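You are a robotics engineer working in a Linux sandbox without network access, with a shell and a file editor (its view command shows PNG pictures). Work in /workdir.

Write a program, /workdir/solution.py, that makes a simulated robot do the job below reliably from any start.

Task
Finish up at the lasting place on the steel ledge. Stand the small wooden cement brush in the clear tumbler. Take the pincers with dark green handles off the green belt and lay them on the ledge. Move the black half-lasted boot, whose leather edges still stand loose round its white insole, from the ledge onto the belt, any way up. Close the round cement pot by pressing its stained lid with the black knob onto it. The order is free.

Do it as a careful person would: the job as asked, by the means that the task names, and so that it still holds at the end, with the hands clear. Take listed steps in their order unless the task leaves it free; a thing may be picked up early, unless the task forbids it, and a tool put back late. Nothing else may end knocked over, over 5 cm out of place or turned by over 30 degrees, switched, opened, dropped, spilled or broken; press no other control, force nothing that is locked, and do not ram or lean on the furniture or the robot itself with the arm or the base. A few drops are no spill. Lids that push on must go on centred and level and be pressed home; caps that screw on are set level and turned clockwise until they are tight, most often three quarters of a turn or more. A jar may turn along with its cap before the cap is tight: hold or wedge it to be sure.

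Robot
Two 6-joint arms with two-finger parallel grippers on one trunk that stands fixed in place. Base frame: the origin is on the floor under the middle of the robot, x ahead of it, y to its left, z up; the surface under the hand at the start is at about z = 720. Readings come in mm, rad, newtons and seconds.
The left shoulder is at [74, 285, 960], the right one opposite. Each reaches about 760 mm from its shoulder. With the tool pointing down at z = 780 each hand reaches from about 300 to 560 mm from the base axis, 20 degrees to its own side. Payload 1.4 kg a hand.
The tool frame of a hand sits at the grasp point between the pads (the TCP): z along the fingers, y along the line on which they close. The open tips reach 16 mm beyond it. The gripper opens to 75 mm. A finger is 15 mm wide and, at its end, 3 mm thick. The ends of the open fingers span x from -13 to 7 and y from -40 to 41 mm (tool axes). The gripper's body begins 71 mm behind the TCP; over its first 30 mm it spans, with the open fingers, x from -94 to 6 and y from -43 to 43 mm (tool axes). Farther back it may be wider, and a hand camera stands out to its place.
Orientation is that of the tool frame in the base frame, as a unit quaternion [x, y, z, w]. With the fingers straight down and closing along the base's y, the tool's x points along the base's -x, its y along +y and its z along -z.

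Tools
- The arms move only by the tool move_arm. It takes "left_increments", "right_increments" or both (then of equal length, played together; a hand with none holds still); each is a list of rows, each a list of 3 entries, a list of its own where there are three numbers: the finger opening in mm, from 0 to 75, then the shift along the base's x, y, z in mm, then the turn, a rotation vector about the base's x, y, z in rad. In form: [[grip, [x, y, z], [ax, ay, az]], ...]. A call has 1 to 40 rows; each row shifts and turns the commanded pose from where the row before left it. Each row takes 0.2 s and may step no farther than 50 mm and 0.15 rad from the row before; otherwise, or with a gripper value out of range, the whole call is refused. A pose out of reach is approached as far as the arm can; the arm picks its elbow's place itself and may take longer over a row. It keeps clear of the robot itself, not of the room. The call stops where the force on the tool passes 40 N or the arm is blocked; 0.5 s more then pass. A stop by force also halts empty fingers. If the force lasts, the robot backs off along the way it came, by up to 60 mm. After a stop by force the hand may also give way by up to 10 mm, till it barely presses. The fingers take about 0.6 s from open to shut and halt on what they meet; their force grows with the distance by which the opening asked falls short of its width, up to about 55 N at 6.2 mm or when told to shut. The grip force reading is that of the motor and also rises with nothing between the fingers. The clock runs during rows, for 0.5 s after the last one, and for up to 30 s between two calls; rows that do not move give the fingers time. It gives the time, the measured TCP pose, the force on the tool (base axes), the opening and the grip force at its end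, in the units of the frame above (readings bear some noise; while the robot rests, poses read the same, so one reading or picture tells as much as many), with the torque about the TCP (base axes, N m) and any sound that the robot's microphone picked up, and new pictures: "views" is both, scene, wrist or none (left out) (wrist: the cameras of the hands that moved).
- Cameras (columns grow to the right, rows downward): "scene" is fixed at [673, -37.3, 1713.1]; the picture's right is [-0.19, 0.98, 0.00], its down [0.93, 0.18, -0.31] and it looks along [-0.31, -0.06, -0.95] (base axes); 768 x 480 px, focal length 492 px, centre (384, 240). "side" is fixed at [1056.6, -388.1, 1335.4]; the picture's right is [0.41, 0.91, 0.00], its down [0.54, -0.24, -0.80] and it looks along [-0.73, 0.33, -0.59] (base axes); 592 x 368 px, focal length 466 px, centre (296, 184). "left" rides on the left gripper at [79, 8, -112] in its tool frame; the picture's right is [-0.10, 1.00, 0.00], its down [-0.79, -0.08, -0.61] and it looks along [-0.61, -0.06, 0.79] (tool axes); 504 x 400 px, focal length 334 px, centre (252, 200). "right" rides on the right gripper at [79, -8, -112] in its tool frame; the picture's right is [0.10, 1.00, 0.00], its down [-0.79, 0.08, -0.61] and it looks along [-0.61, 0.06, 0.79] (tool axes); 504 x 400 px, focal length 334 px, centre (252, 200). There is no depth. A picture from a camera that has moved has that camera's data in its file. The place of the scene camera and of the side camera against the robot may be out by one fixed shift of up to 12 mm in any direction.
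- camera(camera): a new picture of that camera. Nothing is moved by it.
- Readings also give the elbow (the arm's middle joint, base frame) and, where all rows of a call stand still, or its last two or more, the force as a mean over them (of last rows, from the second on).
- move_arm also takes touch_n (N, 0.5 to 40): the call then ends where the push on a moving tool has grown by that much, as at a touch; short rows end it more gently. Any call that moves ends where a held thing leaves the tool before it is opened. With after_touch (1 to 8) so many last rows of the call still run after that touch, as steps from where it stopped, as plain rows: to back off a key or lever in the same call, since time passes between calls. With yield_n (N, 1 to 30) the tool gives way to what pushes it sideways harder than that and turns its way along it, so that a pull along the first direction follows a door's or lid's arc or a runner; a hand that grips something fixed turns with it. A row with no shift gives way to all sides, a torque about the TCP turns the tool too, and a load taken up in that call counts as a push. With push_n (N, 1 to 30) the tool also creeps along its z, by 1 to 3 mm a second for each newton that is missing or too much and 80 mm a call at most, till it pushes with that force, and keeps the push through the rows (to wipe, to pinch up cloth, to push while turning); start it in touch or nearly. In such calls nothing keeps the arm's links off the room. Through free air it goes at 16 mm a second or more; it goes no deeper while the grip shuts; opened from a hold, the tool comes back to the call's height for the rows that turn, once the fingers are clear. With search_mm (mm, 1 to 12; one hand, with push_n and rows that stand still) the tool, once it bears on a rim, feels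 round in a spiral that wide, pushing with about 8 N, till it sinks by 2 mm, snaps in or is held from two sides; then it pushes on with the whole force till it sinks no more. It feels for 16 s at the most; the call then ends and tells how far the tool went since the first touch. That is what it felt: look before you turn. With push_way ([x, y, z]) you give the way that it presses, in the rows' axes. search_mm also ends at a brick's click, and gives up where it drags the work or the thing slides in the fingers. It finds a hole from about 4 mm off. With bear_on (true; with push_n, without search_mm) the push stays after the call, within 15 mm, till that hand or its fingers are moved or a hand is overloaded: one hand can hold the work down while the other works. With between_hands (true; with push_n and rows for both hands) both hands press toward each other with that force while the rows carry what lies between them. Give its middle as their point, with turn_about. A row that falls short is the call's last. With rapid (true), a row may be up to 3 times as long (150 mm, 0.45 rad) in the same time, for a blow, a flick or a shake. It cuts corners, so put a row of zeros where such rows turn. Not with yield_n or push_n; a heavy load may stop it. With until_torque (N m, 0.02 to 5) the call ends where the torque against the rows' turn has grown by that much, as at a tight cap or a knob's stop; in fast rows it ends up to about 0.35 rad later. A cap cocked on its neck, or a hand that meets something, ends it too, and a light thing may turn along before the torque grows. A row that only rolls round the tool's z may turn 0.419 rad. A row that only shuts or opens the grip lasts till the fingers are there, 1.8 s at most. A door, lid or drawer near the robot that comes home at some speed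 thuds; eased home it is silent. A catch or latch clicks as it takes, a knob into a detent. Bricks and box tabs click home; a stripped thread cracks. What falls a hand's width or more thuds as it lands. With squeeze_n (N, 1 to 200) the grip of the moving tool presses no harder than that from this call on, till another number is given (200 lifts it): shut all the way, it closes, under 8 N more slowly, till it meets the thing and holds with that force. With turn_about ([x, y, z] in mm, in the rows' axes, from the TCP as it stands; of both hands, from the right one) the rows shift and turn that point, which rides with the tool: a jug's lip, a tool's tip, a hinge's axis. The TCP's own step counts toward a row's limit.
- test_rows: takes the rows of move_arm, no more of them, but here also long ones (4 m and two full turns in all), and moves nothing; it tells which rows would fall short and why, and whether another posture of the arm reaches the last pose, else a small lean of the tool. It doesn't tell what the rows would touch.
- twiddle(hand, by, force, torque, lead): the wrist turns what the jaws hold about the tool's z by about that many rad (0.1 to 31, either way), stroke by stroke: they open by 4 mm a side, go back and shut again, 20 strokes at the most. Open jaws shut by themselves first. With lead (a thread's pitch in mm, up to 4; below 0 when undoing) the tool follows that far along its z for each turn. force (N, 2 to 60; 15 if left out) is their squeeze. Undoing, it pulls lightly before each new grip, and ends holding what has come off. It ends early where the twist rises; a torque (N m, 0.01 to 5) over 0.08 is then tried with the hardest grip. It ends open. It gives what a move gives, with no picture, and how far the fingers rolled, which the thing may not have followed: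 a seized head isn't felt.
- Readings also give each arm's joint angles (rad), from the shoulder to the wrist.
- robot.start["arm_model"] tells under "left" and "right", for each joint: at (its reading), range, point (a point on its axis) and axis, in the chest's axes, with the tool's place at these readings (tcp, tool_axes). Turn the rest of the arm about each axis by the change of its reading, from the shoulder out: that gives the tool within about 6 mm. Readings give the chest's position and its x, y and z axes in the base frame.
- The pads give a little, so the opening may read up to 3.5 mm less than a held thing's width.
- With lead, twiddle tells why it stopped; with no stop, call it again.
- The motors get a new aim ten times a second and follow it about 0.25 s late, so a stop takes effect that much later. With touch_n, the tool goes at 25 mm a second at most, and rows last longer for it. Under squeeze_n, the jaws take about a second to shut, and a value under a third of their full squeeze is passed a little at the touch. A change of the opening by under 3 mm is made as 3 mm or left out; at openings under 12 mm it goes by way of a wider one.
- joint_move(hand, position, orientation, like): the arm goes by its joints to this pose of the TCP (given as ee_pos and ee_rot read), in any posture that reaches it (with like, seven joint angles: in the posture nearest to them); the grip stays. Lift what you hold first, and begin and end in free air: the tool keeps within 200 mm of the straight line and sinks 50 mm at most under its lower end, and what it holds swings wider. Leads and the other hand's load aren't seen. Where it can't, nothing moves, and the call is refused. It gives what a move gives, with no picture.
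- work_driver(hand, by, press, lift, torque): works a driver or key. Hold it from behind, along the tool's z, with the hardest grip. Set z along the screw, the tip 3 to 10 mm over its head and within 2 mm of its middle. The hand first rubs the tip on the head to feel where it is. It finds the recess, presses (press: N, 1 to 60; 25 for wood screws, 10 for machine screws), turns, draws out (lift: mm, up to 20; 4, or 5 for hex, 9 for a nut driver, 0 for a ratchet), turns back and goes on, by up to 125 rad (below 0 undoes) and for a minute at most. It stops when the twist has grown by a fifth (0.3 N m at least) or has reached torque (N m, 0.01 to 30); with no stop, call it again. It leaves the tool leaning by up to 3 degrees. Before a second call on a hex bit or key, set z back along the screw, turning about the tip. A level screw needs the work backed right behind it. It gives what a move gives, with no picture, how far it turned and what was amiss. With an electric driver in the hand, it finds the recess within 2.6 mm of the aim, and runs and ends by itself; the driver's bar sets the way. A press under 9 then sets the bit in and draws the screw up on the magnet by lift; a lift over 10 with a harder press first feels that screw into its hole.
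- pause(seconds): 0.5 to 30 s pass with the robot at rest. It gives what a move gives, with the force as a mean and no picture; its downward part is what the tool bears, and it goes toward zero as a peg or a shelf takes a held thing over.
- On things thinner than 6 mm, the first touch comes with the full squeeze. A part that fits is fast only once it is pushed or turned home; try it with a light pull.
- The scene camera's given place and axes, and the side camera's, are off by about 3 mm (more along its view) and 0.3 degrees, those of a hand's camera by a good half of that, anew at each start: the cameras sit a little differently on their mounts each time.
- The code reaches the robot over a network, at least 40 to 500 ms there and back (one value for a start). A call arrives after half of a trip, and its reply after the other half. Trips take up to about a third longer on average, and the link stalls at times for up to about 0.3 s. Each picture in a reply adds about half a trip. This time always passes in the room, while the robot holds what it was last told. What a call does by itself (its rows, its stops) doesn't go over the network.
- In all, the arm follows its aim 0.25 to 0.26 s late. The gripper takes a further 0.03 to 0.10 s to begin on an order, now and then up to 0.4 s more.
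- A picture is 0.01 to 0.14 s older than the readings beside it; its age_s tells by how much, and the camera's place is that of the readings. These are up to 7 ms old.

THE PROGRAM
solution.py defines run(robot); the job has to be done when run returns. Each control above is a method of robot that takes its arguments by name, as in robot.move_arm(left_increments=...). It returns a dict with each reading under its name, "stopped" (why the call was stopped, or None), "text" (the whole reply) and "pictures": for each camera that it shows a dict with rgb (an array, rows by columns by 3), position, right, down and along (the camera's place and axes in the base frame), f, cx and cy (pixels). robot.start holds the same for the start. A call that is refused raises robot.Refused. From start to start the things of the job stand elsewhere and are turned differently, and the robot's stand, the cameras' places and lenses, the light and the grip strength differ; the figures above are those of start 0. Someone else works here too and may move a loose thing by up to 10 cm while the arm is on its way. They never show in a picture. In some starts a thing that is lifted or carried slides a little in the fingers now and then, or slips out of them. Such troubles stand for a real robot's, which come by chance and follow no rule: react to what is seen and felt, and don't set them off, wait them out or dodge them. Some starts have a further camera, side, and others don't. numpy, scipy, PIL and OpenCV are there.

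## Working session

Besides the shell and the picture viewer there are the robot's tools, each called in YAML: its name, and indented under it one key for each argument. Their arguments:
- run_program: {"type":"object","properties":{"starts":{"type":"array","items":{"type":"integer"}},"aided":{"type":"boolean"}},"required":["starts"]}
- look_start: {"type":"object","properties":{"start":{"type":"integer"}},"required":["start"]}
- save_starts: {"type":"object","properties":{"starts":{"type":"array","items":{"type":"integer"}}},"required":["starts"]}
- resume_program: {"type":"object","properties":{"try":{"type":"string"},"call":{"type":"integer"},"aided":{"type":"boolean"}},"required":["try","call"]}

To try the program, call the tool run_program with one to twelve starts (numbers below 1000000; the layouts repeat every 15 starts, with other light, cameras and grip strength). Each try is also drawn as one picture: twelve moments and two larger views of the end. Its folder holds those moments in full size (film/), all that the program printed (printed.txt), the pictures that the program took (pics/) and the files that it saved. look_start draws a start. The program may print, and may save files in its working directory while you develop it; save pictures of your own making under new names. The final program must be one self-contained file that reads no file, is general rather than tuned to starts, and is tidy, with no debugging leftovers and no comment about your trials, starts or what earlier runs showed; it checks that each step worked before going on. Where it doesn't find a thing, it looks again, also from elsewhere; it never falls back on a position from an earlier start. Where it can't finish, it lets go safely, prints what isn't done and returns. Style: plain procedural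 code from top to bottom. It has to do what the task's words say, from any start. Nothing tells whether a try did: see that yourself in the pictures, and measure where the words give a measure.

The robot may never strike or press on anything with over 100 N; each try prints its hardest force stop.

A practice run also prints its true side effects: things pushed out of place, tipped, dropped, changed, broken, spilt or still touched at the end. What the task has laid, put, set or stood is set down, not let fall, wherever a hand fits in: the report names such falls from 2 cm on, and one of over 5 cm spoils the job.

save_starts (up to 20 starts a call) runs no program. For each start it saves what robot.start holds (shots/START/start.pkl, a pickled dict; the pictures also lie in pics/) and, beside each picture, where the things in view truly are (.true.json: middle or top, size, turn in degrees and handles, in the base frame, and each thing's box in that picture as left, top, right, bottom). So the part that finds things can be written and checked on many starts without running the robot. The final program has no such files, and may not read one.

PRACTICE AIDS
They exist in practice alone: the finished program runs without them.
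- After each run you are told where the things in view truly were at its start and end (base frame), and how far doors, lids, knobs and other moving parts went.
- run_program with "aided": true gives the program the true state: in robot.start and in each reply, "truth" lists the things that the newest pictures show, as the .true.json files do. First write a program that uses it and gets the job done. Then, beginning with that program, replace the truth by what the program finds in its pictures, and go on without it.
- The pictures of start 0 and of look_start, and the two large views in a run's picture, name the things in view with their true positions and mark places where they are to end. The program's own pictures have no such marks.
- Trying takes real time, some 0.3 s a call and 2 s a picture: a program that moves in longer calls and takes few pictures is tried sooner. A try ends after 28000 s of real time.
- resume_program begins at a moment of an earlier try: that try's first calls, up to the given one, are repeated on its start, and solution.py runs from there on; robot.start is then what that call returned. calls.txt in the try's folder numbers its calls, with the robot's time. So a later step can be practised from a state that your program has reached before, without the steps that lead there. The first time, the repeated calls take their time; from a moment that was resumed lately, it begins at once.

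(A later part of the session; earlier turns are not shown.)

run_program:
  starts: [221,222,223,224,225,226,227,228,229,230,231,232]

```text
start 221: the program ran to its end; ended at 350 s after 203 calls; force stops 0; side effects: none; picture: runs/039_start221/film.png
truly, at the start (base frame, mm): cement brush middle [457.0, -360.0, 720.0], turned 0.0 degrees; tea glass top [328.0, 38.0, 732.0], turned -111.0 degrees; lasting pincers middle [597.0, -127.0, 724.0], turned 168.0 degrees; steel ledge top [307.0, 300.0, 720.0], turned 0.0 degrees; half-lasted boot middle [330.0, -231.0, 755.0], turned -89.0 degrees; cement pot middle [296.0, -465.0, 751.0], turned 103.0 degrees; outer ball margin of the first open boot middle [247.0, -253.0, 799.0], turned to 72.0 degrees (shut 0.0, open 125.0); tumbler middle [328.0, 38.0, 766.0], turned -111.0 degrees; outer heel margin of the first open boot middle [246.0, -180.0, 790.0], turned to 72.0 degrees (shut 0.0, open 125.0); inner ball margin of the first open boot middle [241.0, -259.0, 731.0], turned to 72.0 degrees (shut 0.0, open 125.0); inner heel margin of the first open boot middle [241.0, -185.0, 730.0], turned to 72.0 degrees (shut 0.0, open 125.0); lasted boot middle [516.0, 66.0, 749.0], turned 84.0 degrees; cement pot lid middle [510.0, -450.0, 733.0], turned 0.0 degrees; green pincer handle middle [609.0, -104.0, 724.0], turned to 12.9 degrees (shut 0.0, open 32.0)
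truly, at the end (base frame, mm): cement brush middle [345.0, 72.0, 816.0], turned 156.0 degrees; tea glass top [331.0, 43.0, 732.0], turned -111.0 degrees; lasting pincers middle [301.0, -157.0, 728.0], turned 119.0 degrees; steel ledge top [307.0, 300.0, 720.0], turned 0.0 degrees; half-lasted boot middle [544.0, -373.0, 751.0], turned -84.0 degrees; cement pot middle [296.0, -465.0, 751.0], turned 103.0 degrees; cement pot lid middle [296.0, -465.0, 792.0], turned -16.0 degrees; flask cap middle [152.0, 672.0, 636.0], turned 0.0 degrees; outer ball margin of the first open boot middle [464.0, -402.0, 795.0], turned to 71.8 degrees (shut 0.0, open 125.0); inner ball margin of the first open boot middle [459.0, -409.0, 727.0], turned to 72.2 degrees (shut 0.0, open 125.0); outer heel margin of the first open boot middle [456.0, -330.0, 786.0], turned to 71.8 degrees (shut 0.0, open 125.0); lasted boot middle [543.0, 588.0, 779.0], turned 2.0 degrees; inner heel margin of the first open boot middle [451.0, -335.0, 726.0], turned to 71.2 degrees (shut 0.0, open 125.0); lasted boot middle [526.0, 396.0, 779.0], turned -19.0 degrees; vacuum flask middle [152.0, 672.0, 549.0], turned 0.0 degrees; start button middle [551.0, -767.0, 788.0], slid to -0.0 (shut 0.0, open 4.0)
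truly, parts that move: outer ball margin of the first open boot turns from 0 (shut) to 125 (open) degrees: 72 at the start, 71.8 to 72 on the way, 71.8 at the end; outer heel margin of the first open boot turns from 0 (shut) to 125 (open) degrees: 72 at the start, 71.8 to 72 on the way, 71.8 at the end; inner ball margin of the first open boot turns from 0 (shut) to 125 (open) degrees: 72 at the start, 72 to 72.2 on the way, 72.2 at the end; inner heel margin of the first open boot turns from 0 (shut) to 125 (open) degrees: 72 at the start, 71 to 72 on the way, 71.2 at the end; green pincer handle turns from 0 (shut) to 32 (open) degrees: 12.9 at the start, -0 to 12.9 on the way, -0 at the end; start button slides from 0 (shut) to 4 (open) mm: -0 at the start, -0 to -0 on the way, -0 at the end; stop button slides from 0 (shut) to 4 (open) mm: -0 at the start, -0 to -0 on the way, -0 at the end
Trouble in laying the pincers on the ledge: the pincers cannot be seen where expected
All done.

start 222: the program ran to its end; ended at 428 s after 264 calls; force stops 0; side effects: none; picture: runs/039_start222/film.png
truly, at the start (base frame, mm): cement brush middle [507.0, -260.0, 720.0], turned 0.0 degrees; tea glass top [315.0, 220.0, 732.0], turned 62.0 degrees; lasting pincers middle [602.0, -112.0, 724.0], turned 101.0 degrees; steel ledge top [357.0, 400.0, 720.0], turned 0.0 degrees; half-lasted boot middle [380.0, -131.0, 755.0], turned -89.0 degrees; cement pot middle [296.0, -395.0, 751.0], turned -103.0 degrees; outer heel margin of the first open boot middle [296.0, -80.0, 790.0], turned to 72.0 degrees (shut 0.0, open 125.0); outer ball margin of the first open boot middle [297.0, -153.0, 799.0], turned to 72.0 degrees (shut 0.0, open 125.0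); inner heel margin of the first open boot middle [291.0, -85.0, 730.0], turned to 72.0 degrees (shut 0.0, open 125.0); tumbler middle [315.0, 220.0, 766.0], turned 62.0 degrees; inner ball margin of the first open boot middle [291.0, -159.0, 731.0], turned to 72.0 degrees (shut 0.0, open 125.0); start button middle [601.0, -667.0, 788.0], slid to -0.0 (shut 0.0, open 4.0); lasted boot middle [566.0, 166.0, 749.0], turned 84.0 degrees; stop button middle [601.0, -733.0, 788.0], slid to -0.0 (shut 0.0, open 4.0); cement pot lid middle [560.0, -350.0, 733.0], turned 0.0 degrees; belt direction switch middle [664.0, -676.0, 792.0], turned to -40.0 degrees (shut -40.0, open 40.0)
truly, at the end (base frame, mm): cement brush middle [324.0, 255.0, 816.0], turned 170.0 degrees; tea glass top [316.0, 223.0, 732.0], turned 62.0 degrees; lasting pincers middle [377.0, -296.0, 728.0], turned 104.0 degrees; steel ledge top [357.0, 400.0, 720.0], turned 0.0 degrees; half-lasted boot middle [623.0, -125.0, 751.0], turned -85.0 degrees; cement pot middle [297.0, -393.0, 751.0], turned -104.0 degrees; cement pot lid middle [297.0, -393.0, 792.0], turned -18.0 degrees; flask cap middle [202.0, 772.0, 636.0], turned 0.0 degrees; green pincer handle middle [389.0, -304.0, 728.0], turned to 0.0 degrees (shut 0.0, open 32.0); tumbler middle [316.0, 223.0, 766.0], turned 62.0 degrees; start button middle [601.0, -667.0, 788.0], slid to -0.0 (shut 0.0, open 4.0)
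truly, parts that move: outer heel margin of the first open boot turns from 0 (shut) to 125 (open) degrees: 72 at the start, 71.8 to 72 on the way, 71.8 at the end; outer ball margin of the first open boot turns from 0 (shut) to 125 (open) degrees: 72 at the start, 71.8 to 72 on the way, 71.8 at the end; inner heel margin of the first open boot turns from 0 (shut) to 125 (open) degrees: 72 at the start, 69.6 to 72.1 on the way, 70.1 at the end; inner ball margin of the first open boot turns from 0 (shut) to 125 (open) degrees: 72 at the start, 72 to 72.2 on the way, 72.2 at the end; start button slides from 0 (shut) to 4 (open) mm: -0 at the start, -0 to -0 on the way, -0 at the end; stop button slides from 0 (shut) to 4 (open) mm: -0 at the start, -0 to -0 on the way, -0 at the end; belt direction switch turns from -40 (shut) to 40 (open) degrees: -40 at the start, -40 to -40 on the way, -40 at the end; green pincer handle turns from 0 (shut) to 32 (open) degrees: 12.9 at the start, -0 to 12.9 on the way, 0 at the end
Trouble in moving the boot onto the belt: the arm does not get there: stopped in row 3 (right hand): the held thing left the tool; the commanded pose is now the measured one
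All done.

start 223: the program ran to its end; ended at 441 s after 273 calls; force stops 0; side effects: none; picture: runs/039_start223/film.png
truly, at the start (base frame, mm): cement brush middle [457.0, -360.0, 720.0], turned 0.0 degrees; tea glass top [260.0, 109.0, 732.0], turned 24.0 degrees; lasting pincers middle [652.0, -115.0, 724.0], turned 179.0 degrees; steel ledge top [307.0, 300.0, 720.0], turned 0.0 degrees; half-lasted boot middle [330.0, -231.0, 755.0], turned -89.0 degrees; cement pot middle [309.0, -444.0, 751.0], turned -92.0 degrees; tumbler middle [260.0, 109.0, 766.0], turned 24.0 degrees; outer heel margin of the first open boot middle [246.0, -180.0, 790.0], turned to 72.0 degrees (shut 0.0, open 125.0); outer ball margin of the first open boot middle [247.0, -253.0, 799.0], turned to 72.0 degrees (shut 0.0, open 125.0); inner heel margin of the first open boot middle [241.0, -185.0, 730.0], turned to 72.0 degrees (shut 0.0, open 125.0); lasted boot middle [516.0, 66.0, 749.0], turned 84.0 degrees; cement pot lid middle [510.0, -450.0, 733.0], turned 0.0 degrees
truly, at the end (base frame, mm): cement brush middle [271.0, 147.0, 816.0], turned 169.0 degrees; tea glass top [263.0, 115.0, 732.0], turned 24.0 degrees; lasting pincers middle [309.0, -300.0, 728.0], turned -135.0 degrees; steel ledge top [307.0, 300.0, 720.0], turned 0.0 degrees; half-lasted boot middle [573.0, -227.0, 751.0], turned -86.0 degrees; cement pot middle [309.0, -444.0, 751.0], turned -92.0 degrees; cement pot lid middle [309.0, -444.0, 792.0], turned -12.0 degrees; green pincer handle middle [310.0, -285.0, 728.0], turned to -0.0 degrees (shut 0.0, open 32.0); lasted boot middle [543.0, 588.0, 779.0], turned 2.0 degrees; lasted boot middle [526.0, 396.0,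 779.0], turned -19.0 degrees
truly, parts that move: outer heel margin of the first open boot turns from 0 (shut) to 125 (open) degrees: 72 at the start, 71.8 to 72 on the way, 71.8 at the end; outer ball margin of the first open boot turns from 0 (shut) to 125 (open) degrees: 72 at the start, 71.8 to 72 on the way, 71.8 at the end; inner heel margin of the first open boot turns from 0 (shut) to 125 (open) degrees: 72 at the start, 69.7 to 72.1 on the way, 70.1 at the end; green pincer handle turns from 0 (shut) to 32 (open) degrees: 12.9 at the start, -0 to 12.9 on the way, -0 at the end; belt direction switch turns from -40 (shut) to 40 (open) degrees: -40 at the start, -40 to -40 on the way, -40 at the end; line lamp switch turns from -12 (shut) to 12 (open) degrees: 12 at the start, 12 to 12 on the way, 12 at the end; inner ball margin of the first open boot turns from 0 (shut) to 125 (open) degrees: 72.2 at the start, 72.2 to 72.2 on the way, 72.2 at the end
All done.

start 224: the program ran to its end; ended at 448 s after 276 calls; force stops 0; side effects: none; picture: runs/039_start224/film.png
truly, at the start (base frame, mm): cement brush middle [457.0, -360.0, 720.0], turned 0.0 degrees; tea glass top [365.0, 75.0, 732.0], turned 6.0 degrees; lasting pincers middle [551.0, -162.0, 724.0], turned 163.0 degrees; steel ledge top [307.0, 300.0, 720.0], turned 0.0 degrees; half-lasted boot middle [330.0, -231.0, 755.0], turned -89.0 degrees; cement pot middle [361.0, -495.0, 751.0], turned -36.0 degrees; outer ball margin of the first open boot middle [247.0, -253.0, 799.0], turned to 72.0 degrees (shut 0.0, open 125.0); tumbler middle [365.0, 75.0, 766.0], turned 6.0 degrees; outer heel margin of the first open boot middle [246.0, -180.0, 790.0], turned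 to 72.0 degrees (shut 0.0, open 125.0); inner ball margin of the first open boot middle [241.0, -259.0, 731.0], turned to 72.0 degrees (shut 0.0, open 125.0); inner heel margin of the first open boot middle [241.0, -185.0, 730.0], turned to 72.0 degrees (shut 0.0, open 125.0); lasted boot middle [516.0, 66.0, 749.0], turned 84.0 degrees; cement pot lid middle [510.0, -450.0, 733.0], turned 0.0 degrees; green pincer handle middle [565.0, -140.0, 724.0], turned to 12.9 degrees (shut 0.0, open 32.0)
truly, at the end (base frame, mm): cement brush middle [382.0, 105.0, 816.0], turned 156.0 degrees; tea glass top [366.0, 76.0, 732.0], turned 6.0 degrees; lasting pincers middle [314.0, -345.0, 728.0], turned -113.0 degrees; steel ledge top [307.0, 300.0, 720.0], turned 0.0 degrees; half-lasted boot middle [569.0, -225.0, 751.0], turned -86.0 degrees; cement pot middle [360.0, -495.0, 751.0], turned -36.0 degrees; cement pot lid middle [360.0, -495.0, 792.0], turned -15.0 degrees; flask cap middle [152.0, 672.0, 636.0], turned 0.0 degrees; green pincer handle middle [310.0, -330.0, 728.0], turned to 0.0 degrees (shut 0.0, open 32.0); lasted boot middle [543.0, 588.0, 779.0], turned 2.0 degrees; start button middle [551.0, -767.0, 788.0], slid to -0.0 (shut 0.0, open 4.0); lasted boot middle [526.0, 396.0, 779.0], turned -19.0 degrees; vacuum flask middle [152.0, 672.0, 549.0], turned 0.0 degrees
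truly, parts that move: outer ball margin of the first open boot turns from 0 (shut) to 125 (open) degrees: 72 at the start, 71.8 to 72 on the way, 71.8 at the end; outer heel margin of the first open boot turns from 0 (shut) to 125 (open) degrees: 72 at the start, 71.8 to 72 on the way, 71.8 at the end; inner ball margin of the first open boot turns from 0 (shut) to 125 (open) degrees: 72 at the start, 72 to 72 on the way, 72 at the end; inner heel margin of the first open boot turns from 0 (shut) to 125 (open) degrees: 72 at the start, 69.6 to 72.1 on the way, 70.1 at the end; green pincer handle turns from 0 (shut) to 32 (open) degrees: 12.9 at the start, -0 to 12.9 on the way, 0 at the end; start button slides from 0 (shut) to 4 (open) mm: -0 at the start, -0 to -0 on the way, -0 at the end; belt direction switch turns from -40 (shut) to 40 (open) degrees: -40 at the start, -40 to -40 on the way, -40 at the end; stop button slides from 0 (shut) to 4 (open) mm: -0 at the start, -0 to -0 on the way, -0 at the end
Trouble in moving the boot onto the belt: the arm does not get there: stopped in row 9 (right hand): the held thing left the tool; the commanded pose is now the measured one
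All done.

start 225: the program ran to its end; ended at 517 s after 254 calls; force stops 0; side effects: none; picture: runs/039_start225/film.png
truly, at the start (base frame, mm): cement brush middle [457.0, -310.0, 720.0], turned 0.0 degrees; tea glass top [245.0, 147.0, 732.0], turned -98.0 degrees; lasting pincers middle [604.0, -134.0, 724.0], turned -177.0 degrees; steel ledge top [307.0, 350.0, 720.0], turned 0.0 degrees; half-lasted boot middle [330.0, -181.0, 755.0], turned -89.0 degrees; green belt top [690.0, 150.0, 716.0], turned 0.0 degrees; cement pot middle [279.0, -411.0, 751.0], turned -172.0 degrees; outer ball margin of the first open boot middle [247.0, -203.0, 799.0], turned to 72.0 degrees (shut 0.0, open 125.0); outer heel margin of the first open boot middle [246.0, -130.0, 790.0], turned to 72.0 degrees (shut 0.0, open 125.0); tumbler middle [245.0, 147.0, 766.0], turned -98.0 degrees; inner heel margin of the first open boot middle [241.0, -135.0, 730.0], turned to 72.0 degrees (shut 0.0, open 125.0); lasted boot middle [516.0, 116.0, 749.0], turned 84.0 degrees; cement pot lid middle [510.0, -400.0, 733.0], turned 0.0 degrees; green pincer handle middle [609.0, -109.0, 724.0], turned to 12.9 degrees (shut 0.0, open 32.0)
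truly, at the end (base frame, mm): cement brush middle [254.0, 180.0, 816.0], turned 162.0 degrees; tea glass top [245.0, 149.0, 732.0], turned -98.0 degrees; lasting pincers middle [309.0, -218.0, 728.0], turned -89.0 degrees; steel ledge top [307.0, 350.0, 720.0], turned 0.0 degrees; half-lasted boot middle [563.0, -173.0, 751.0], turned -82.0 degrees; green belt top [690.0, 150.0, 716.0], turned 0.0 degrees; cement pot middle [279.0, -411.0, 751.0], turned -173.0 degrees; cement pot lid middle [279.0, -411.0, 792.0], turned -16.0 degrees; flask cap middle [152.0, 722.0, 636.0], turned 0.0 degrees; lasted boot middle [526.0, 446.0, 779.0], turned -19.0 degrees; lasted boot middle [543.0, 638.0, 779.0], turned 2.0 degrees; start button middle [551.0, -717.0, 788.0], slid to -0.0 (shut 0.0, open 4.0); green pincer handle middle [299.0, -207.0, 728.0], turned to 0.0 degrees (shut 0.0, open 32.0)
truly, parts that move: outer ball margin of the first open boot turns from 0 (shut) to 125 (open) degrees: 72 at the start, 71.8 to 72 on the way, 71.8 at the end; outer heel margin of the first open boot turns from 0 (shut) to 125 (open) degrees: 72 at the start, 71.8 to 72 on the way, 71.8 at the end; inner heel margin of the first open boot turns from 0 (shut) to 125 (open) degrees: 72 at the start, 72 to 72.2 on the way, 72.2 at the end; green pincer handle turns from 0 (shut) to 32 (open) degrees: 12.9 at the start, -0 to 12.9 on the way, 0 at the end; start button slides from 0 (shut) to 4 (open) mm: -0 at the start, -0 to -0 on the way, -0 at the end; belt direction switch turns from -40 (shut) to 40 (open) degrees: -40 at the start, -40 to -40 on the way, -40 at the end; stop button slides from 0 (shut) to 4 (open) mm: -0 at the start, -0 to -0 on the way, -0 at the end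; inner ball margin of the first open boot turns from 0 (shut) to 125 (open) degrees: 72.2 at the start, 72.2 to 72.2 on the way, 72.2 at the end
Trouble in standing the brush in the tumbler: the brush cannot be seen where expected
All done.

start 226: the program ran to its end; ended at 481 s after 269 calls; force stops 0; side effects: none; picture: runs/039_start226/film.png
truly, at the start (base frame, mm): cement brush middle [457.0, -310.0, 720.0], turned 0.0 degrees; tea glass top [232.0, 25.0, 732.0], turned 0.0 degrees; lasting pincers middle [583.0, -114.0, 724.0], turned -22.0 degrees; steel ledge top [307.0, 350.0, 720.0], turned 0.0 degrees; half-lasted boot middle [330.0, -181.0, 755.0], turned -89.0 degrees; green belt top [690.0, 150.0, 716.0], turned 0.0 degrees; cement pot middle [360.0, -407.0, 751.0], turned 108.0 degrees; outer ball margin of the first open boot middle [247.0, -203.0, 799.0], turned to 72.0 degrees (shut 0.0, open 125.0); tumbler middle [232.0, 25.0, 766.0], turned 0.0 degrees; outer heel margin of the first open boot middle [246.0, -130.0, 790.0], turned to 72.0 degrees (shut 0.0, open 125.0); inner ball margin of the first open boot middle [241.0, -209.0, 731.0], turned to 72.0 degrees (shut 0.0, open 125.0); inner heel margin of the first open boot middle [241.0, -135.0, 730.0], turned to 72.0 degrees (shut 0.0, open 125.0); lasted boot middle [516.0, 116.0, 749.0], turned 84.0 degrees; cement pot lid middle [510.0, -400.0, 733.0], turned 0.0 degrees; green pincer handle middle [567.0, -135.0, 724.0], turned to 12.9 degrees (shut 0.0, open 32.0)
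truly, at the end (base frame, mm): cement brush middle [244.0, 59.0, 816.0], turned 162.0 degrees; tea glass top [233.0, 28.0, 732.0], turned -1.0 degrees; lasting pincers middle [312.0, -213.0, 728.0], turned 91.0 degrees; steel ledge top [307.0, 350.0, 720.0], turned 0.0 degrees; half-lasted boot middle [567.0, -180.0, 751.0], turned -91.0 degrees; green belt top [690.0, 150.0, 716.0], turned 0.0 degrees; cement pot middle [361.0, -407.0, 751.0], turned 107.0 degrees; cement pot lid middle [361.0, -407.0, 792.0], turned -9.0 degrees; lasted boot middle [526.0, 446.0, 779.0], turned -19.0 degrees; lasted boot middle [543.0, 638.0, 779.0], turned 2.0 degrees; green pincer handle middle [322.0, -224.0, 728.0], turned to 0.0 degrees (shut 0.0, open 32.0)
truly, parts that move: outer ball margin of the first open boot turns from 0 (shut) to 125 (open) degrees: 72 at the start, 71.8 to 72 on the way, 71.8 at the end; outer heel margin of the first open boot turns from 0 (shut) to 125 (open) degrees: 72 at the start, 71.8 to 72 on the way, 71.8 at the end; inner ball margin of the first open boot turns from 0 (shut) to 125 (open) degrees: 72 at the start, 72 to 72.2 on the way, 72.2 at the end; inner heel margin of the first open boot turns from 0 (shut) to 125 (open) degrees: 72 at the start, 69.6 to 72.1 on the way, 70.3 at the end; green pincer handle turns from 0 (shut) to 32 (open) degrees: 12.9 at the start, -0 to 12.9 on the way, 0 at the end; start button slides from 0 (shut) to 4 (open) mm: -0 at the start, -0 to -0 on the way, -0 at the end; belt direction switch turns from -40 (shut) to 40 (open) degrees: -40 at the start, -40 to -40 on the way, -40 at the end; stop button slides from 0 (shut) to 4 (open) mm: -0 at the start, -0 to -0 on the way, -0 at the end
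Trouble in laying the pincers on the ledge: the pincers cannot be seen where expected
All done.

start 227: the program ran to its end; ended at 383 s after 251 calls; force stops 0; side effects: none; picture: runs/039_start227/film.png
truly, at the start (base frame, mm): cement brush middle [457.0, -310.0, 720.0], turned 0.0 degrees; tea glass top [351.0, 8.0, 732.0], turned -12.0 degrees; lasting pincers middle [691.0, -161.0, 724.0], turned -145.0 degrees; steel ledge top [307.0, 350.0, 720.0], turned 0.0 degrees; half-lasted boot middle [330.0, -181.0, 755.0], turned -89.0 degrees; cement pot middle [292.0, -403.0, 751.0], turned -164.0 degrees; tumbler middle [351.0, 8.0, 766.0], turned -12.0 degrees; outer heel margin of the first open boot middle [246.0, -130.0, 790.0], turned to 72.0 degrees (shut 0.0, open 125.0); outer ball margin of the first open boot middle [247.0, -203.0, 799.0], turned to 72.0 degrees (shut 0.0, open 125.0); inner heel margin of the first open boot middle [241.0, -135.0, 730.0], turned to 72.0 degrees (shut 0.0, open 125.0); inner ball margin of the first open boot middle [241.0, -209.0, 731.0], turned to 72.0 degrees (shut 0.0, open 125.0); lasted boot middle [516.0, 116.0, 749.0], turned 84.0 degrees; cement pot lid middle [510.0, -400.0, 733.0], turned 0.0 degrees
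truly, at the end (base frame, mm): cement brush middle [374.0, 41.0, 817.0], turned 153.0 degrees; tea glass top [356.0, 14.0, 732.0], turned -13.0 degrees; lasting pincers middle [312.0, -201.0, 728.0], turned -105.0 degrees; steel ledge top [307.0, 350.0, 720.0], turned 0.0 degrees; half-lasted boot middle [564.0, -197.0, 751.0], turned -87.0 degrees; cement pot middle [292.0, -403.0, 751.0], turned -164.0 degrees; cement pot lid middle [292.0, -403.0, 792.0], turned -10.0 degrees; flask cap middle [152.0, 722.0, 636.0], turned 0.0 degrees; lasted boot middle [526.0, 446.0, 779.0], turned -19.0 degrees; lasted boot middle [543.0, 638.0, 779.0], turned 2.0 degrees; start button middle [551.0, -717.0, 788.0], slid to -0.0 (shut 0.0, open 4.0); stop button middle [551.0, -783.0, 788.0], slid to -0.0 (shut 0.0, open 4.0)
truly, parts that move: outer heel margin of the first open boot turns from 0 (shut) to 125 (open) degrees: 72 at the start, 71.8 to 72 on the way, 71.8 at the end; outer ball margin of the first open boot turns from 0 (shut) to 125 (open) degrees: 72 at the start, 71.9 to 72 on the way, 71.9 at the end; inner heel margin of the first open boot turns from 0 (shut) to 125 (open) degrees: 72 at the start, 72 to 72.1 on the way, 72.1 at the end; inner ball margin of the first open boot turns from 0 (shut) to 125 (open) degrees: 72 at the start, 72 to 72.1 on the way, 72.1 at the end; start button slides from 0 (shut) to 4 (open) mm: -0 at the start, -0 to -0 on the way, -0 at the end; green pincer handle turns from 0 (shut) to 32 (open) degrees: 12.9 at the start, -0 to 12.9 on the way, -0 at the end; belt direction switch turns from -40 (shut) to 40 (open) degrees: -40 at the start, -40 to -40 on the way, -40 at the end; stop button slides from 0 (shut) to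 4 (open) mm: -0 at the start, -0 to -0 on the way, -0 at the end
All done.

start 228: the program ran to its end; ended at 516 s after 320 calls; force stops 0; side effects: none; picture: runs/039_start228/film.png
truly, at the start (base frame, mm): cement brush middle [457.0, -310.0, 720.0], turned 0.0 degrees; tea glass top [233.0, 29.0, 732.0], turned 1.0 degrees; lasting pincers middle [600.0, -210.0, 724.0], turned 110.0 degrees; steel ledge top [307.0, 350.0, 720.0], turned 0.0 degrees; half-lasted boot middle [330.0, -181.0, 755.0], turned -89.0 degrees; cement pot middle [330.0, -379.0, 751.0], turned -102.0 degrees; tumbler middle [233.0, 29.0, 766.0], turned 1.0 degrees; outer heel margin of the first open boot middle [246.0, -130.0, 790.0], turned to 72.0 degrees (shut 0.0, open 125.0); outer ball margin of the first open boot middle [247.0, -203.0, 799.0], turned to 72.0 degrees (shut 0.0, open 125.0); inner heel margin of the first open boot middle [241.0, -135.0, 730.0], turned to 72.0 degrees (shut 0.0, open 125.0); inner ball margin of the first open boot middle [241.0, -209.0, 731.0], turned to 72.0 degrees (shut 0.0, open 125.0); lasted boot middle [516.0, 116.0, 749.0], turned 84.0 degrees; cement pot lid middle [510.0, -400.0, 733.0], turned 0.0 degrees
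truly, at the end (base frame, mm): cement brush middle [245.0, 64.0, 817.0], turned 166.0 degrees; tea glass top [235.0, 33.0, 732.0], turned 0.0 degrees; lasting pincers middle [310.0, -198.0, 728.0], turned 120.0 degrees; steel ledge top [307.0, 350.0, 720.0], turned 0.0 degrees; half-lasted boot middle [574.0, -179.0, 751.0], turned -88.0 degrees; cement pot middle [329.0, -379.0, 751.0], turned -102.0 degrees; cement pot lid middle [329.0, -379.0, 792.0], turned -5.0 degrees; start button middle [551.0, -717.0, 788.0], slid to -0.0 (shut 0.0, open 4.0); lasted boot middle [526.0, 446.0, 779.0], turned -19.0 degrees
truly, parts that move: outer heel margin of the first open boot turns from 0 (shut) to 125 (open) degrees: 72 at the start, 71.8 to 72 on the way, 71.8 at the end; outer ball margin of the first open boot turns from 0 (shut) to 125 (open) degrees: 72 at the start, 71.8 to 72 on the way, 71.8 at the end; inner heel margin of the first open boot turns from 0 (shut) to 125 (open) degrees: 72 at the start, 69.7 to 72.1 on the way, 70 at the end; inner ball margin of the first open boot turns from 0 (shut) to 125 (open) degrees: 72 at the start, 72 to 72.2 on the way, 72.2 at the end; start button slides from 0 (shut) to 4 (open) mm: -0 at the start, -0 to -0 on the way, -0 at the end; green pincer handle turns from 0 (shut) to 32 (open) degrees: 12.9 at the start, -0 to 12.9 on the way, 0 at the end; belt direction switch turns from -40 (shut) to 40 (open) degrees: -40 at the start, -40 to -40 on the way, -40 at the end; stop button slides from 0 (shut) to 4 (open) mm: -0 at the start, -0 to -0 on the way, -0 at the end
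Trouble in standing the brush in the tumbler: the arm does not get there: stopped in row 7 (right hand): the held thing left the tool; the commanded pose is now the measured one
Trouble in moving the boot onto the belt: the pincers cannot be seen where expected
Trouble in moving the boot onto the belt: the fingers do not hold the pincers as they should
All done.

start 229: the program ran to its end; ended at 507 s after 289 calls; force stops 0; side effects: none; picture: runs/039_start229/film.png
truly, at the start (base frame, mm): cement brush middle [507.0, -360.0, 720.0], turned 0.0 degrees; tea glass top [389.0, 45.0, 732.0], turned -138.0 degrees; lasting pincers middle [618.0, -225.0, 724.0], turned -111.0 degrees; steel ledge top [357.0, 300.0, 720.0], turned 0.0 degrees; half-lasted boot middle [380.0, -231.0, 755.0], turned -89.0 degrees; cement pot middle [388.0, -521.0, 751.0], turned 164.0 degrees; outer ball margin of the first open boot middle [297.0, -253.0, 799.0], turned to 72.0 degrees (shut 0.0, open 125.0); outer heel margin of the first open boot middle [296.0, -180.0, 790.0], turned to 72.0 degrees (shut 0.0, open 125.0); tumbler middle [389.0, 45.0, 766.0], turned -138.0 degrees; inner ball margin of the first open boot middle [291.0, -259.0, 731.0], turned to 72.0 degrees (shut 0.0, open 125.0); inner heel margin of the first open boot middle [291.0, -185.0, 730.0], turned to 72.0 degrees (shut 0.0, open 125.0); lasted boot middle [566.0, 66.0, 749.0], turned 84.0 degrees; cement pot lid middle [560.0, -450.0, 733.0], turned 0.0 degrees; green pincer handle middle [597.0, -210.0, 724.0], turned to 12.9 degrees (shut 0.0, open 32.0)
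truly, at the end (base frame, mm): cement brush middle [407.0, 74.0, 816.0], turned 144.0 degrees; tea glass top [390.0, 47.0, 732.0], turned -138.0 degrees; lasting pincers middle [368.0, -322.0, 728.0], turned 105.0 degrees; steel ledge top [357.0, 300.0, 720.0], turned 0.0 degrees; half-lasted boot middle [619.0, -233.0, 751.0], turned -87.0 degrees; cement pot middle [390.0, -521.0, 751.0], turned 167.0 degrees; cement pot lid middle [390.0, -521.0, 792.0], turned -15.0 degrees; flask cap middle [202.0, 672.0, 636.0], turned 0.0 degrees; green pincer handle middle [380.0, -331.0, 728.0], turned to 0.0 degrees (shut 0.0, open 32.0); vacuum flask middle [202.0, 672.0, 549.0], turned 0.0 degrees
truly, parts that move: outer ball margin of the first open boot turns from 0 (shut) to 125 (open) degrees: 72 at the start, 71.8 to 72 on the way, 71.8 at the end; outer heel margin of the first open boot turns from 0 (shut) to 125 (open) degrees: 72 at the start, 71.8 to 72 on the way, 71.8 at the end; inner ball margin of the first open boot turns from 0 (shut) to 125 (open) degrees: 72 at the start, 72 to 72.2 on the way, 72.2 at the end; inner heel margin of the first open boot turns from 0 (shut) to 125 (open) degrees: 72 at the start, 69.7 to 72.1 on the way, 70.1 at the end; green pincer handle turns from 0 (shut) to 32 (open) degrees: 12.9 at the start, -0 to 12.9 on the way, 0 at the end; start button slides from 0 (shut) to 4 (open) mm: -0 at the start, -0 to -0 on the way, -0 at the end; belt direction switch turns from -40 (shut) to 40 (open) degrees: -40 at the start, -40 to -40 on the way, -40 at the end; stop button slides from 0 (shut) to 4 (open) mm: -0 at the start, -0 to -0 on the way, -0 at the end
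Trouble in moving the boot onto the belt: the fingers do not hold the pincers as they should
All done.

start 230: the program ran to its end; ended at 567 s after 281 calls; force stops 0; side effects: none; picture: runs/039_start230/film.png
truly, at the start (base frame, mm): cement brush middle [507.0, -260.0, 720.0], turned 0.0 degrees; tea glass top [410.0, 115.0, 732.0], turned -100.0 degrees; lasting pincers middle [585.0, -131.0, 724.0], turned -81.0 degrees; steel ledge top [357.0, 400.0, 720.0], turned 0.0 degrees; half-lasted boot middle [380.0, -131.0, 755.0], turned -89.0 degrees; cement pot middle [352.0, -341.0, 751.0], turned -95.0 degrees; tumbler middle [410.0, 115.0, 766.0], turned -100.0 degrees; outer heel margin of the first open boot middle [296.0, -80.0, 790.0], turned to 72.0 degrees (shut 0.0, open 125.0); outer ball margin of the first open boot middle [297.0, -153.0, 799.0], turned to 72.0 degrees (shut 0.0, open 125.0); inner heel margin of the first open boot middle [291.0, -85.0, 730.0], turned to 72.0 degrees (shut 0.0, open 125.0); inner ball margin of the first open boot middle [291.0, -159.0, 731.0], turned to 72.0 degrees (shut 0.0, open 125.0); lasted boot middle [566.0, 166.0, 749.0], turned 84.0 degrees; cement pot lid middle [560.0, -350.0, 733.0], turned 0.0 degrees; green pincer handle middle [559.0, -128.0, 724.0], turned to 12.9 degrees (shut 0.0, open 32.0)
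truly, at the end (base frame, mm): cement brush middle [429.0, 144.0, 816.0], turned 154.0 degrees; tea glass top [411.0, 117.0, 732.0], turned -101.0 degrees; lasting pincers middle [361.0, -183.0, 728.0], turned -60.0 degrees; steel ledge top [357.0, 400.0, 720.0], turned 0.0 degrees; half-lasted boot middle [616.0, -126.0, 751.0], turned -87.0 degrees; cement pot middle [352.0, -341.0, 751.0], turned -95.0 degrees; cement pot lid middle [352.0, -341.0, 792.0], turned -3.0 degrees; start button middle [601.0, -667.0, 788.0], slid to -0.0 (shut 0.0, open 4.0)
truly, parts that move: outer heel margin of the first open boot turns from 0 (shut) to 125 (open) degrees: 72 at the start, 71.8 to 72 on the way, 71.8 at the end; outer ball margin of the first open boot turns from 0 (shut) to 125 (open) degrees: 72 at the start, 71.8 to 72 on the way, 71.8 at the end; inner heel margin of the first open boot turns from 0 (shut) to 125 (open) degrees: 72 at the start, 69.7 to 72.1 on the way, 70.1 at the end; inner ball margin of the first open boot turns from 0 (shut) to 125 (open) degrees: 72 at the start, 72 to 72.2 on the way, 72.2 at the end; green pincer handle turns from 0 (shut) to 32 (open) degrees: 12.9 at the start, -0 to 12.9 on the way, 0 at the end; start button slides from 0 (shut) to 4 (open) mm: -0 at the start, -0 to -0 on the way, -0 at the end; belt direction switch turns from -40 (shut) to 40 (open) degrees: -40 at the start, -40 to -40 on the way, -40 at the end; stop button slides from 0 (shut) to 4 (open) mm: -0 at the start, -0 to -0 on the way, -0 at the end
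Trouble in moving the boot onto the belt: the arm does not get there: stopped in row 1 (right hand): the held thing left the tool; the commanded pose is now the measured one
Trouble in laying the pincers on the ledge: the arm does not get there: stopped in row 1 (right hand): the held thing left the tool; the commanded pose is now the measured one
All done.

start 231: the program ran to its end; ended at 427 s after 257 calls; force stops 0; side effects: none; picture: runs/039_start231/film.png
truly, at the start (base frame, mm): cement brush middle [507.0, -310.0, 720.0], turned 0.0 degrees; lasting pincers middle [617.0, -220.0, 724.0], turned 92.0 degrees; steel ledge top [357.0, 350.0, 720.0], turned 0.0 degrees; half-lasted boot middle [380.0, -181.0, 755.0], turned -89.0 degrees; cement pot middle [353.0, -392.0, 751.0], turned 99.0 degrees; outer heel margin of the first open boot middle [296.0, -130.0, 790.0], turned to 72.0 degrees (shut 0.0, open 125.0); tumbler middle [285.0, 201.0, 766.0], turned 166.0 degrees; inner heel margin of the first open boot middle [291.0, -135.0, 730.0], turned to 72.0 degrees (shut 0.0, open 125.0); outer ball margin of the first open boot middle [297.0, -203.0, 799.0], turned to 72.0 degrees (shut 0.0, open 125.0); inner ball margin of the first open boot middle [291.0, -209.0, 731.0], turned to 72.0 degrees (shut 0.0, open 125.0); lasted boot middle [566.0, 116.0, 749.0], turned 84.0 degrees; start button middle [601.0, -717.0, 788.0], slid to -0.0 (shut 0.0, open 4.0); cement pot lid middle [560.0, -400.0, 733.0], turned 0.0 degrees; stop button middle [601.0, -783.0, 788.0], slid to -0.0 (shut 0.0, open 4.0)
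truly, at the end (base frame, mm): cement brush middle [292.0, 235.0, 816.0], turned 171.0 degrees; lasting pincers middle [368.0, -236.0, 728.0], turned 119.0 degrees; steel ledge top [357.0, 350.0, 720.0], turned 0.0 degrees; half-lasted boot middle [615.0, -177.0, 751.0], turned -86.0 degrees; cement pot middle [352.0, -391.0, 751.0], turned 99.0 degrees; cement pot lid middle [352.0, -391.0, 792.0], turned -6.0 degrees; green pincer handle middle [382.0, -241.0, 728.0], turned to 0.0 degrees (shut 0.0, open 32.0)
truly, parts that move: outer heel margin of the first open boot turns from 0 (shut) to 125 (open) degrees: 72 at the start, 71.8 to 72 on the way, 71.8 at the end; inner heel margin of the first open boot turns from 0 (shut) to 125 (open) degrees: 72 at the start, 69.6 to 72.1 on the way, 70 at the end; outer ball margin of the first open boot turns from 0 (shut) to 125 (open) degrees: 72 at the start, 71.8 to 72 on the way, 71.8 at the end; inner ball margin of the first open boot turns from 0 (shut) to 125 (open) degrees: 72 at the start, 72 to 72.2 on the way, 72.2 at the end; start button slides from 0 (shut) to 4 (open) mm: -0 at the start, -0 to -0 on the way, -0 at the end; stop button slides from 0 (shut) to 4 (open) mm: -0 at the start, -0 to -0 on the way, -0 at the end; green pincer handle turns from 0 (shut) to 32 (open) degrees: 12.9 at the start, -0 to 12.9 on the way, 0 at the end; belt direction switch turns from -40 (shut) to 40 (open) degrees: -40 at the start, -40 to -40 on the way, -40 at the end
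All done.

start 232: the program ran to its end; ended at 506 s after 228 calls; force stops 0; side effects: pincers was dropped, not set down; lasting pincers was let fall 5 cm into its place; picture: runs/039_start232/film.png
truly, at the start (base frame, mm): cement brush middle [457.0, -310.0, 720.0], turned 0.0 degrees; tea glass top [361.0, 114.0, 732.0], turned 83.0 degrees; lasting pincers middle [582.0, -103.0, 724.0], turned 148.0 degrees; steel ledge top [307.0, 350.0, 720.0], turned 0.0 degrees; half-lasted boot middle [330.0, -181.0, 755.0], turned -89.0 degrees; green belt top [690.0, 150.0, 716.0], turned 0.0 degrees; cement pot middle [334.0, -503.0, 751.0], turned 179.0 degrees; outer heel margin of the first open boot middle [246.0, -130.0, 790.0], turned to 72.0 degrees (shut 0.0, open 125.0); outer ball margin of the first open boot middle [247.0, -203.0, 799.0], turned to 72.0 degrees (shut 0.0, open 125.0); tumbler middle [361.0, 114.0, 766.0], turned 83.0 degrees; inner heel margin of the first open boot middle [241.0, -135.0, 730.0], turned to 72.0 degrees (shut 0.0, open 125.0); inner ball margin of the first open boot middle [241.0, -209.0, 731.0], turned to 72.0 degrees (shut 0.0, open 125.0); lasted boot middle [516.0, 116.0, 749.0], turned 84.0 degrees; cement pot lid middle [510.0, -400.0, 733.0], turned 0.0 degrees; green pincer handle middle [601.0, -85.0, 724.0], turned to 12.9 degrees (shut 0.0, open 32.0)
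truly, at the end (base frame, mm): cement brush middle [376.0, 143.0, 816.0], turned 161.0 degrees; tea glass top [361.0, 114.0, 732.0], turned 83.0 degrees; lasting pincers middle [443.0, -117.0, 727.0], turned -162.0 degrees; steel ledge top [307.0, 350.0, 720.0], turned 0.0 degrees; half-lasted boot middle [556.0, -311.0, 751.0], turned -78.0 degrees; green belt top [690.0, 150.0, 716.0], turned 0.0 degrees; cement pot middle [334.0, -503.0, 751.0], turned 179.0 degrees; lasted boot middle [516.0, 116.0, 749.0], turned 84.0 degrees; green pincer handle middle [450.0, -104.0, 726.0], turned to 0.0 degrees (shut 0.0, open 32.0); tumbler middle [361.0, 114.0, 766.0], turned 83.0 degrees; lasted boot middle [640.0, 192.0, 749.0], turned 102.0 degrees; outer heel margin of the first open boot middle [464.0, -277.0, 786.0], turned to 71.8 degrees (shut 0.0, open 125.0); flask cap middle [152.0, 722.0, 636.0], turned 0.0 degrees; inner heel margin of the first open boot middle [459.0, -283.0, 726.0], turned to 72.1 degrees (shut 0.0, open 125.0); outer ball margin of the first open boot middle [479.0, -348.0, 795.0], turned to 71.8 degrees (shut 0.0, open 125.0); lasted boot middle [526.0, 446.0, 779.0], turned -19.0 degrees
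truly, parts that move: outer heel margin of the first open boot turns from 0 (shut) to 125 (open) degrees: 72 at the start, 71.8 to 72 on the way, 71.8 at the end; outer ball margin of the first open boot turns from 0 (shut) to 125 (open) degrees: 72 at the start, 71.8 to 72 on the way, 71.8 at the end; inner heel margin of the first open boot turns from 0 (shut) to 125 (open) degrees: 72 at the start, 72 to 72.1 on the way, 72.1 at the end; inner ball margin of the first open boot turns from 0 (shut) to 125 (open) degrees: 72 at the start, 72 to 72.2 on the way, 72.2 at the end; green pincer handle turns from 0 (shut) to 32 (open) degrees: 12.9 at the start, -0 to 12.9 on the way, 0 at the end; start button slides from 0 (shut) to 4 (open) mm: -0 at the start, -0 to -0 on the way, -0 at the end; belt direction switch turns from -40 (shut) to 40 (open) degrees: -40 at the start, -40 to -40 on the way, -40 at the end; stop button slides from 0 (shut) to 4 (open) mm: -0 at the start, -0 to -0 on the way, -0 at the end
Trouble in laying the pincers on the ledge: the arm does not get there: stopped in row 18 (right hand): the held thing left the tool; the commanded pose is now the measured one
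Not done: laying the pincers on the ledge
```

```bash
cd /workdir; ls; md5sum solution.py dev/old/final_039.py; ls runs 2>/dev/null | tail -5; find . -maxdepth 3 -name "*039*232*" | head
```

```text
__pycache__
dev
pics
runs
shots
solution.py
start0
8872e2233da50effea2d15eb6d0dd8ec  solution.py
8872e2233da50effea2d15eb6d0dd8ec  dev/old/final_039.py
039_start228
039_start229
039_start230
039_start231
039_start232
./runs/039_start232
```

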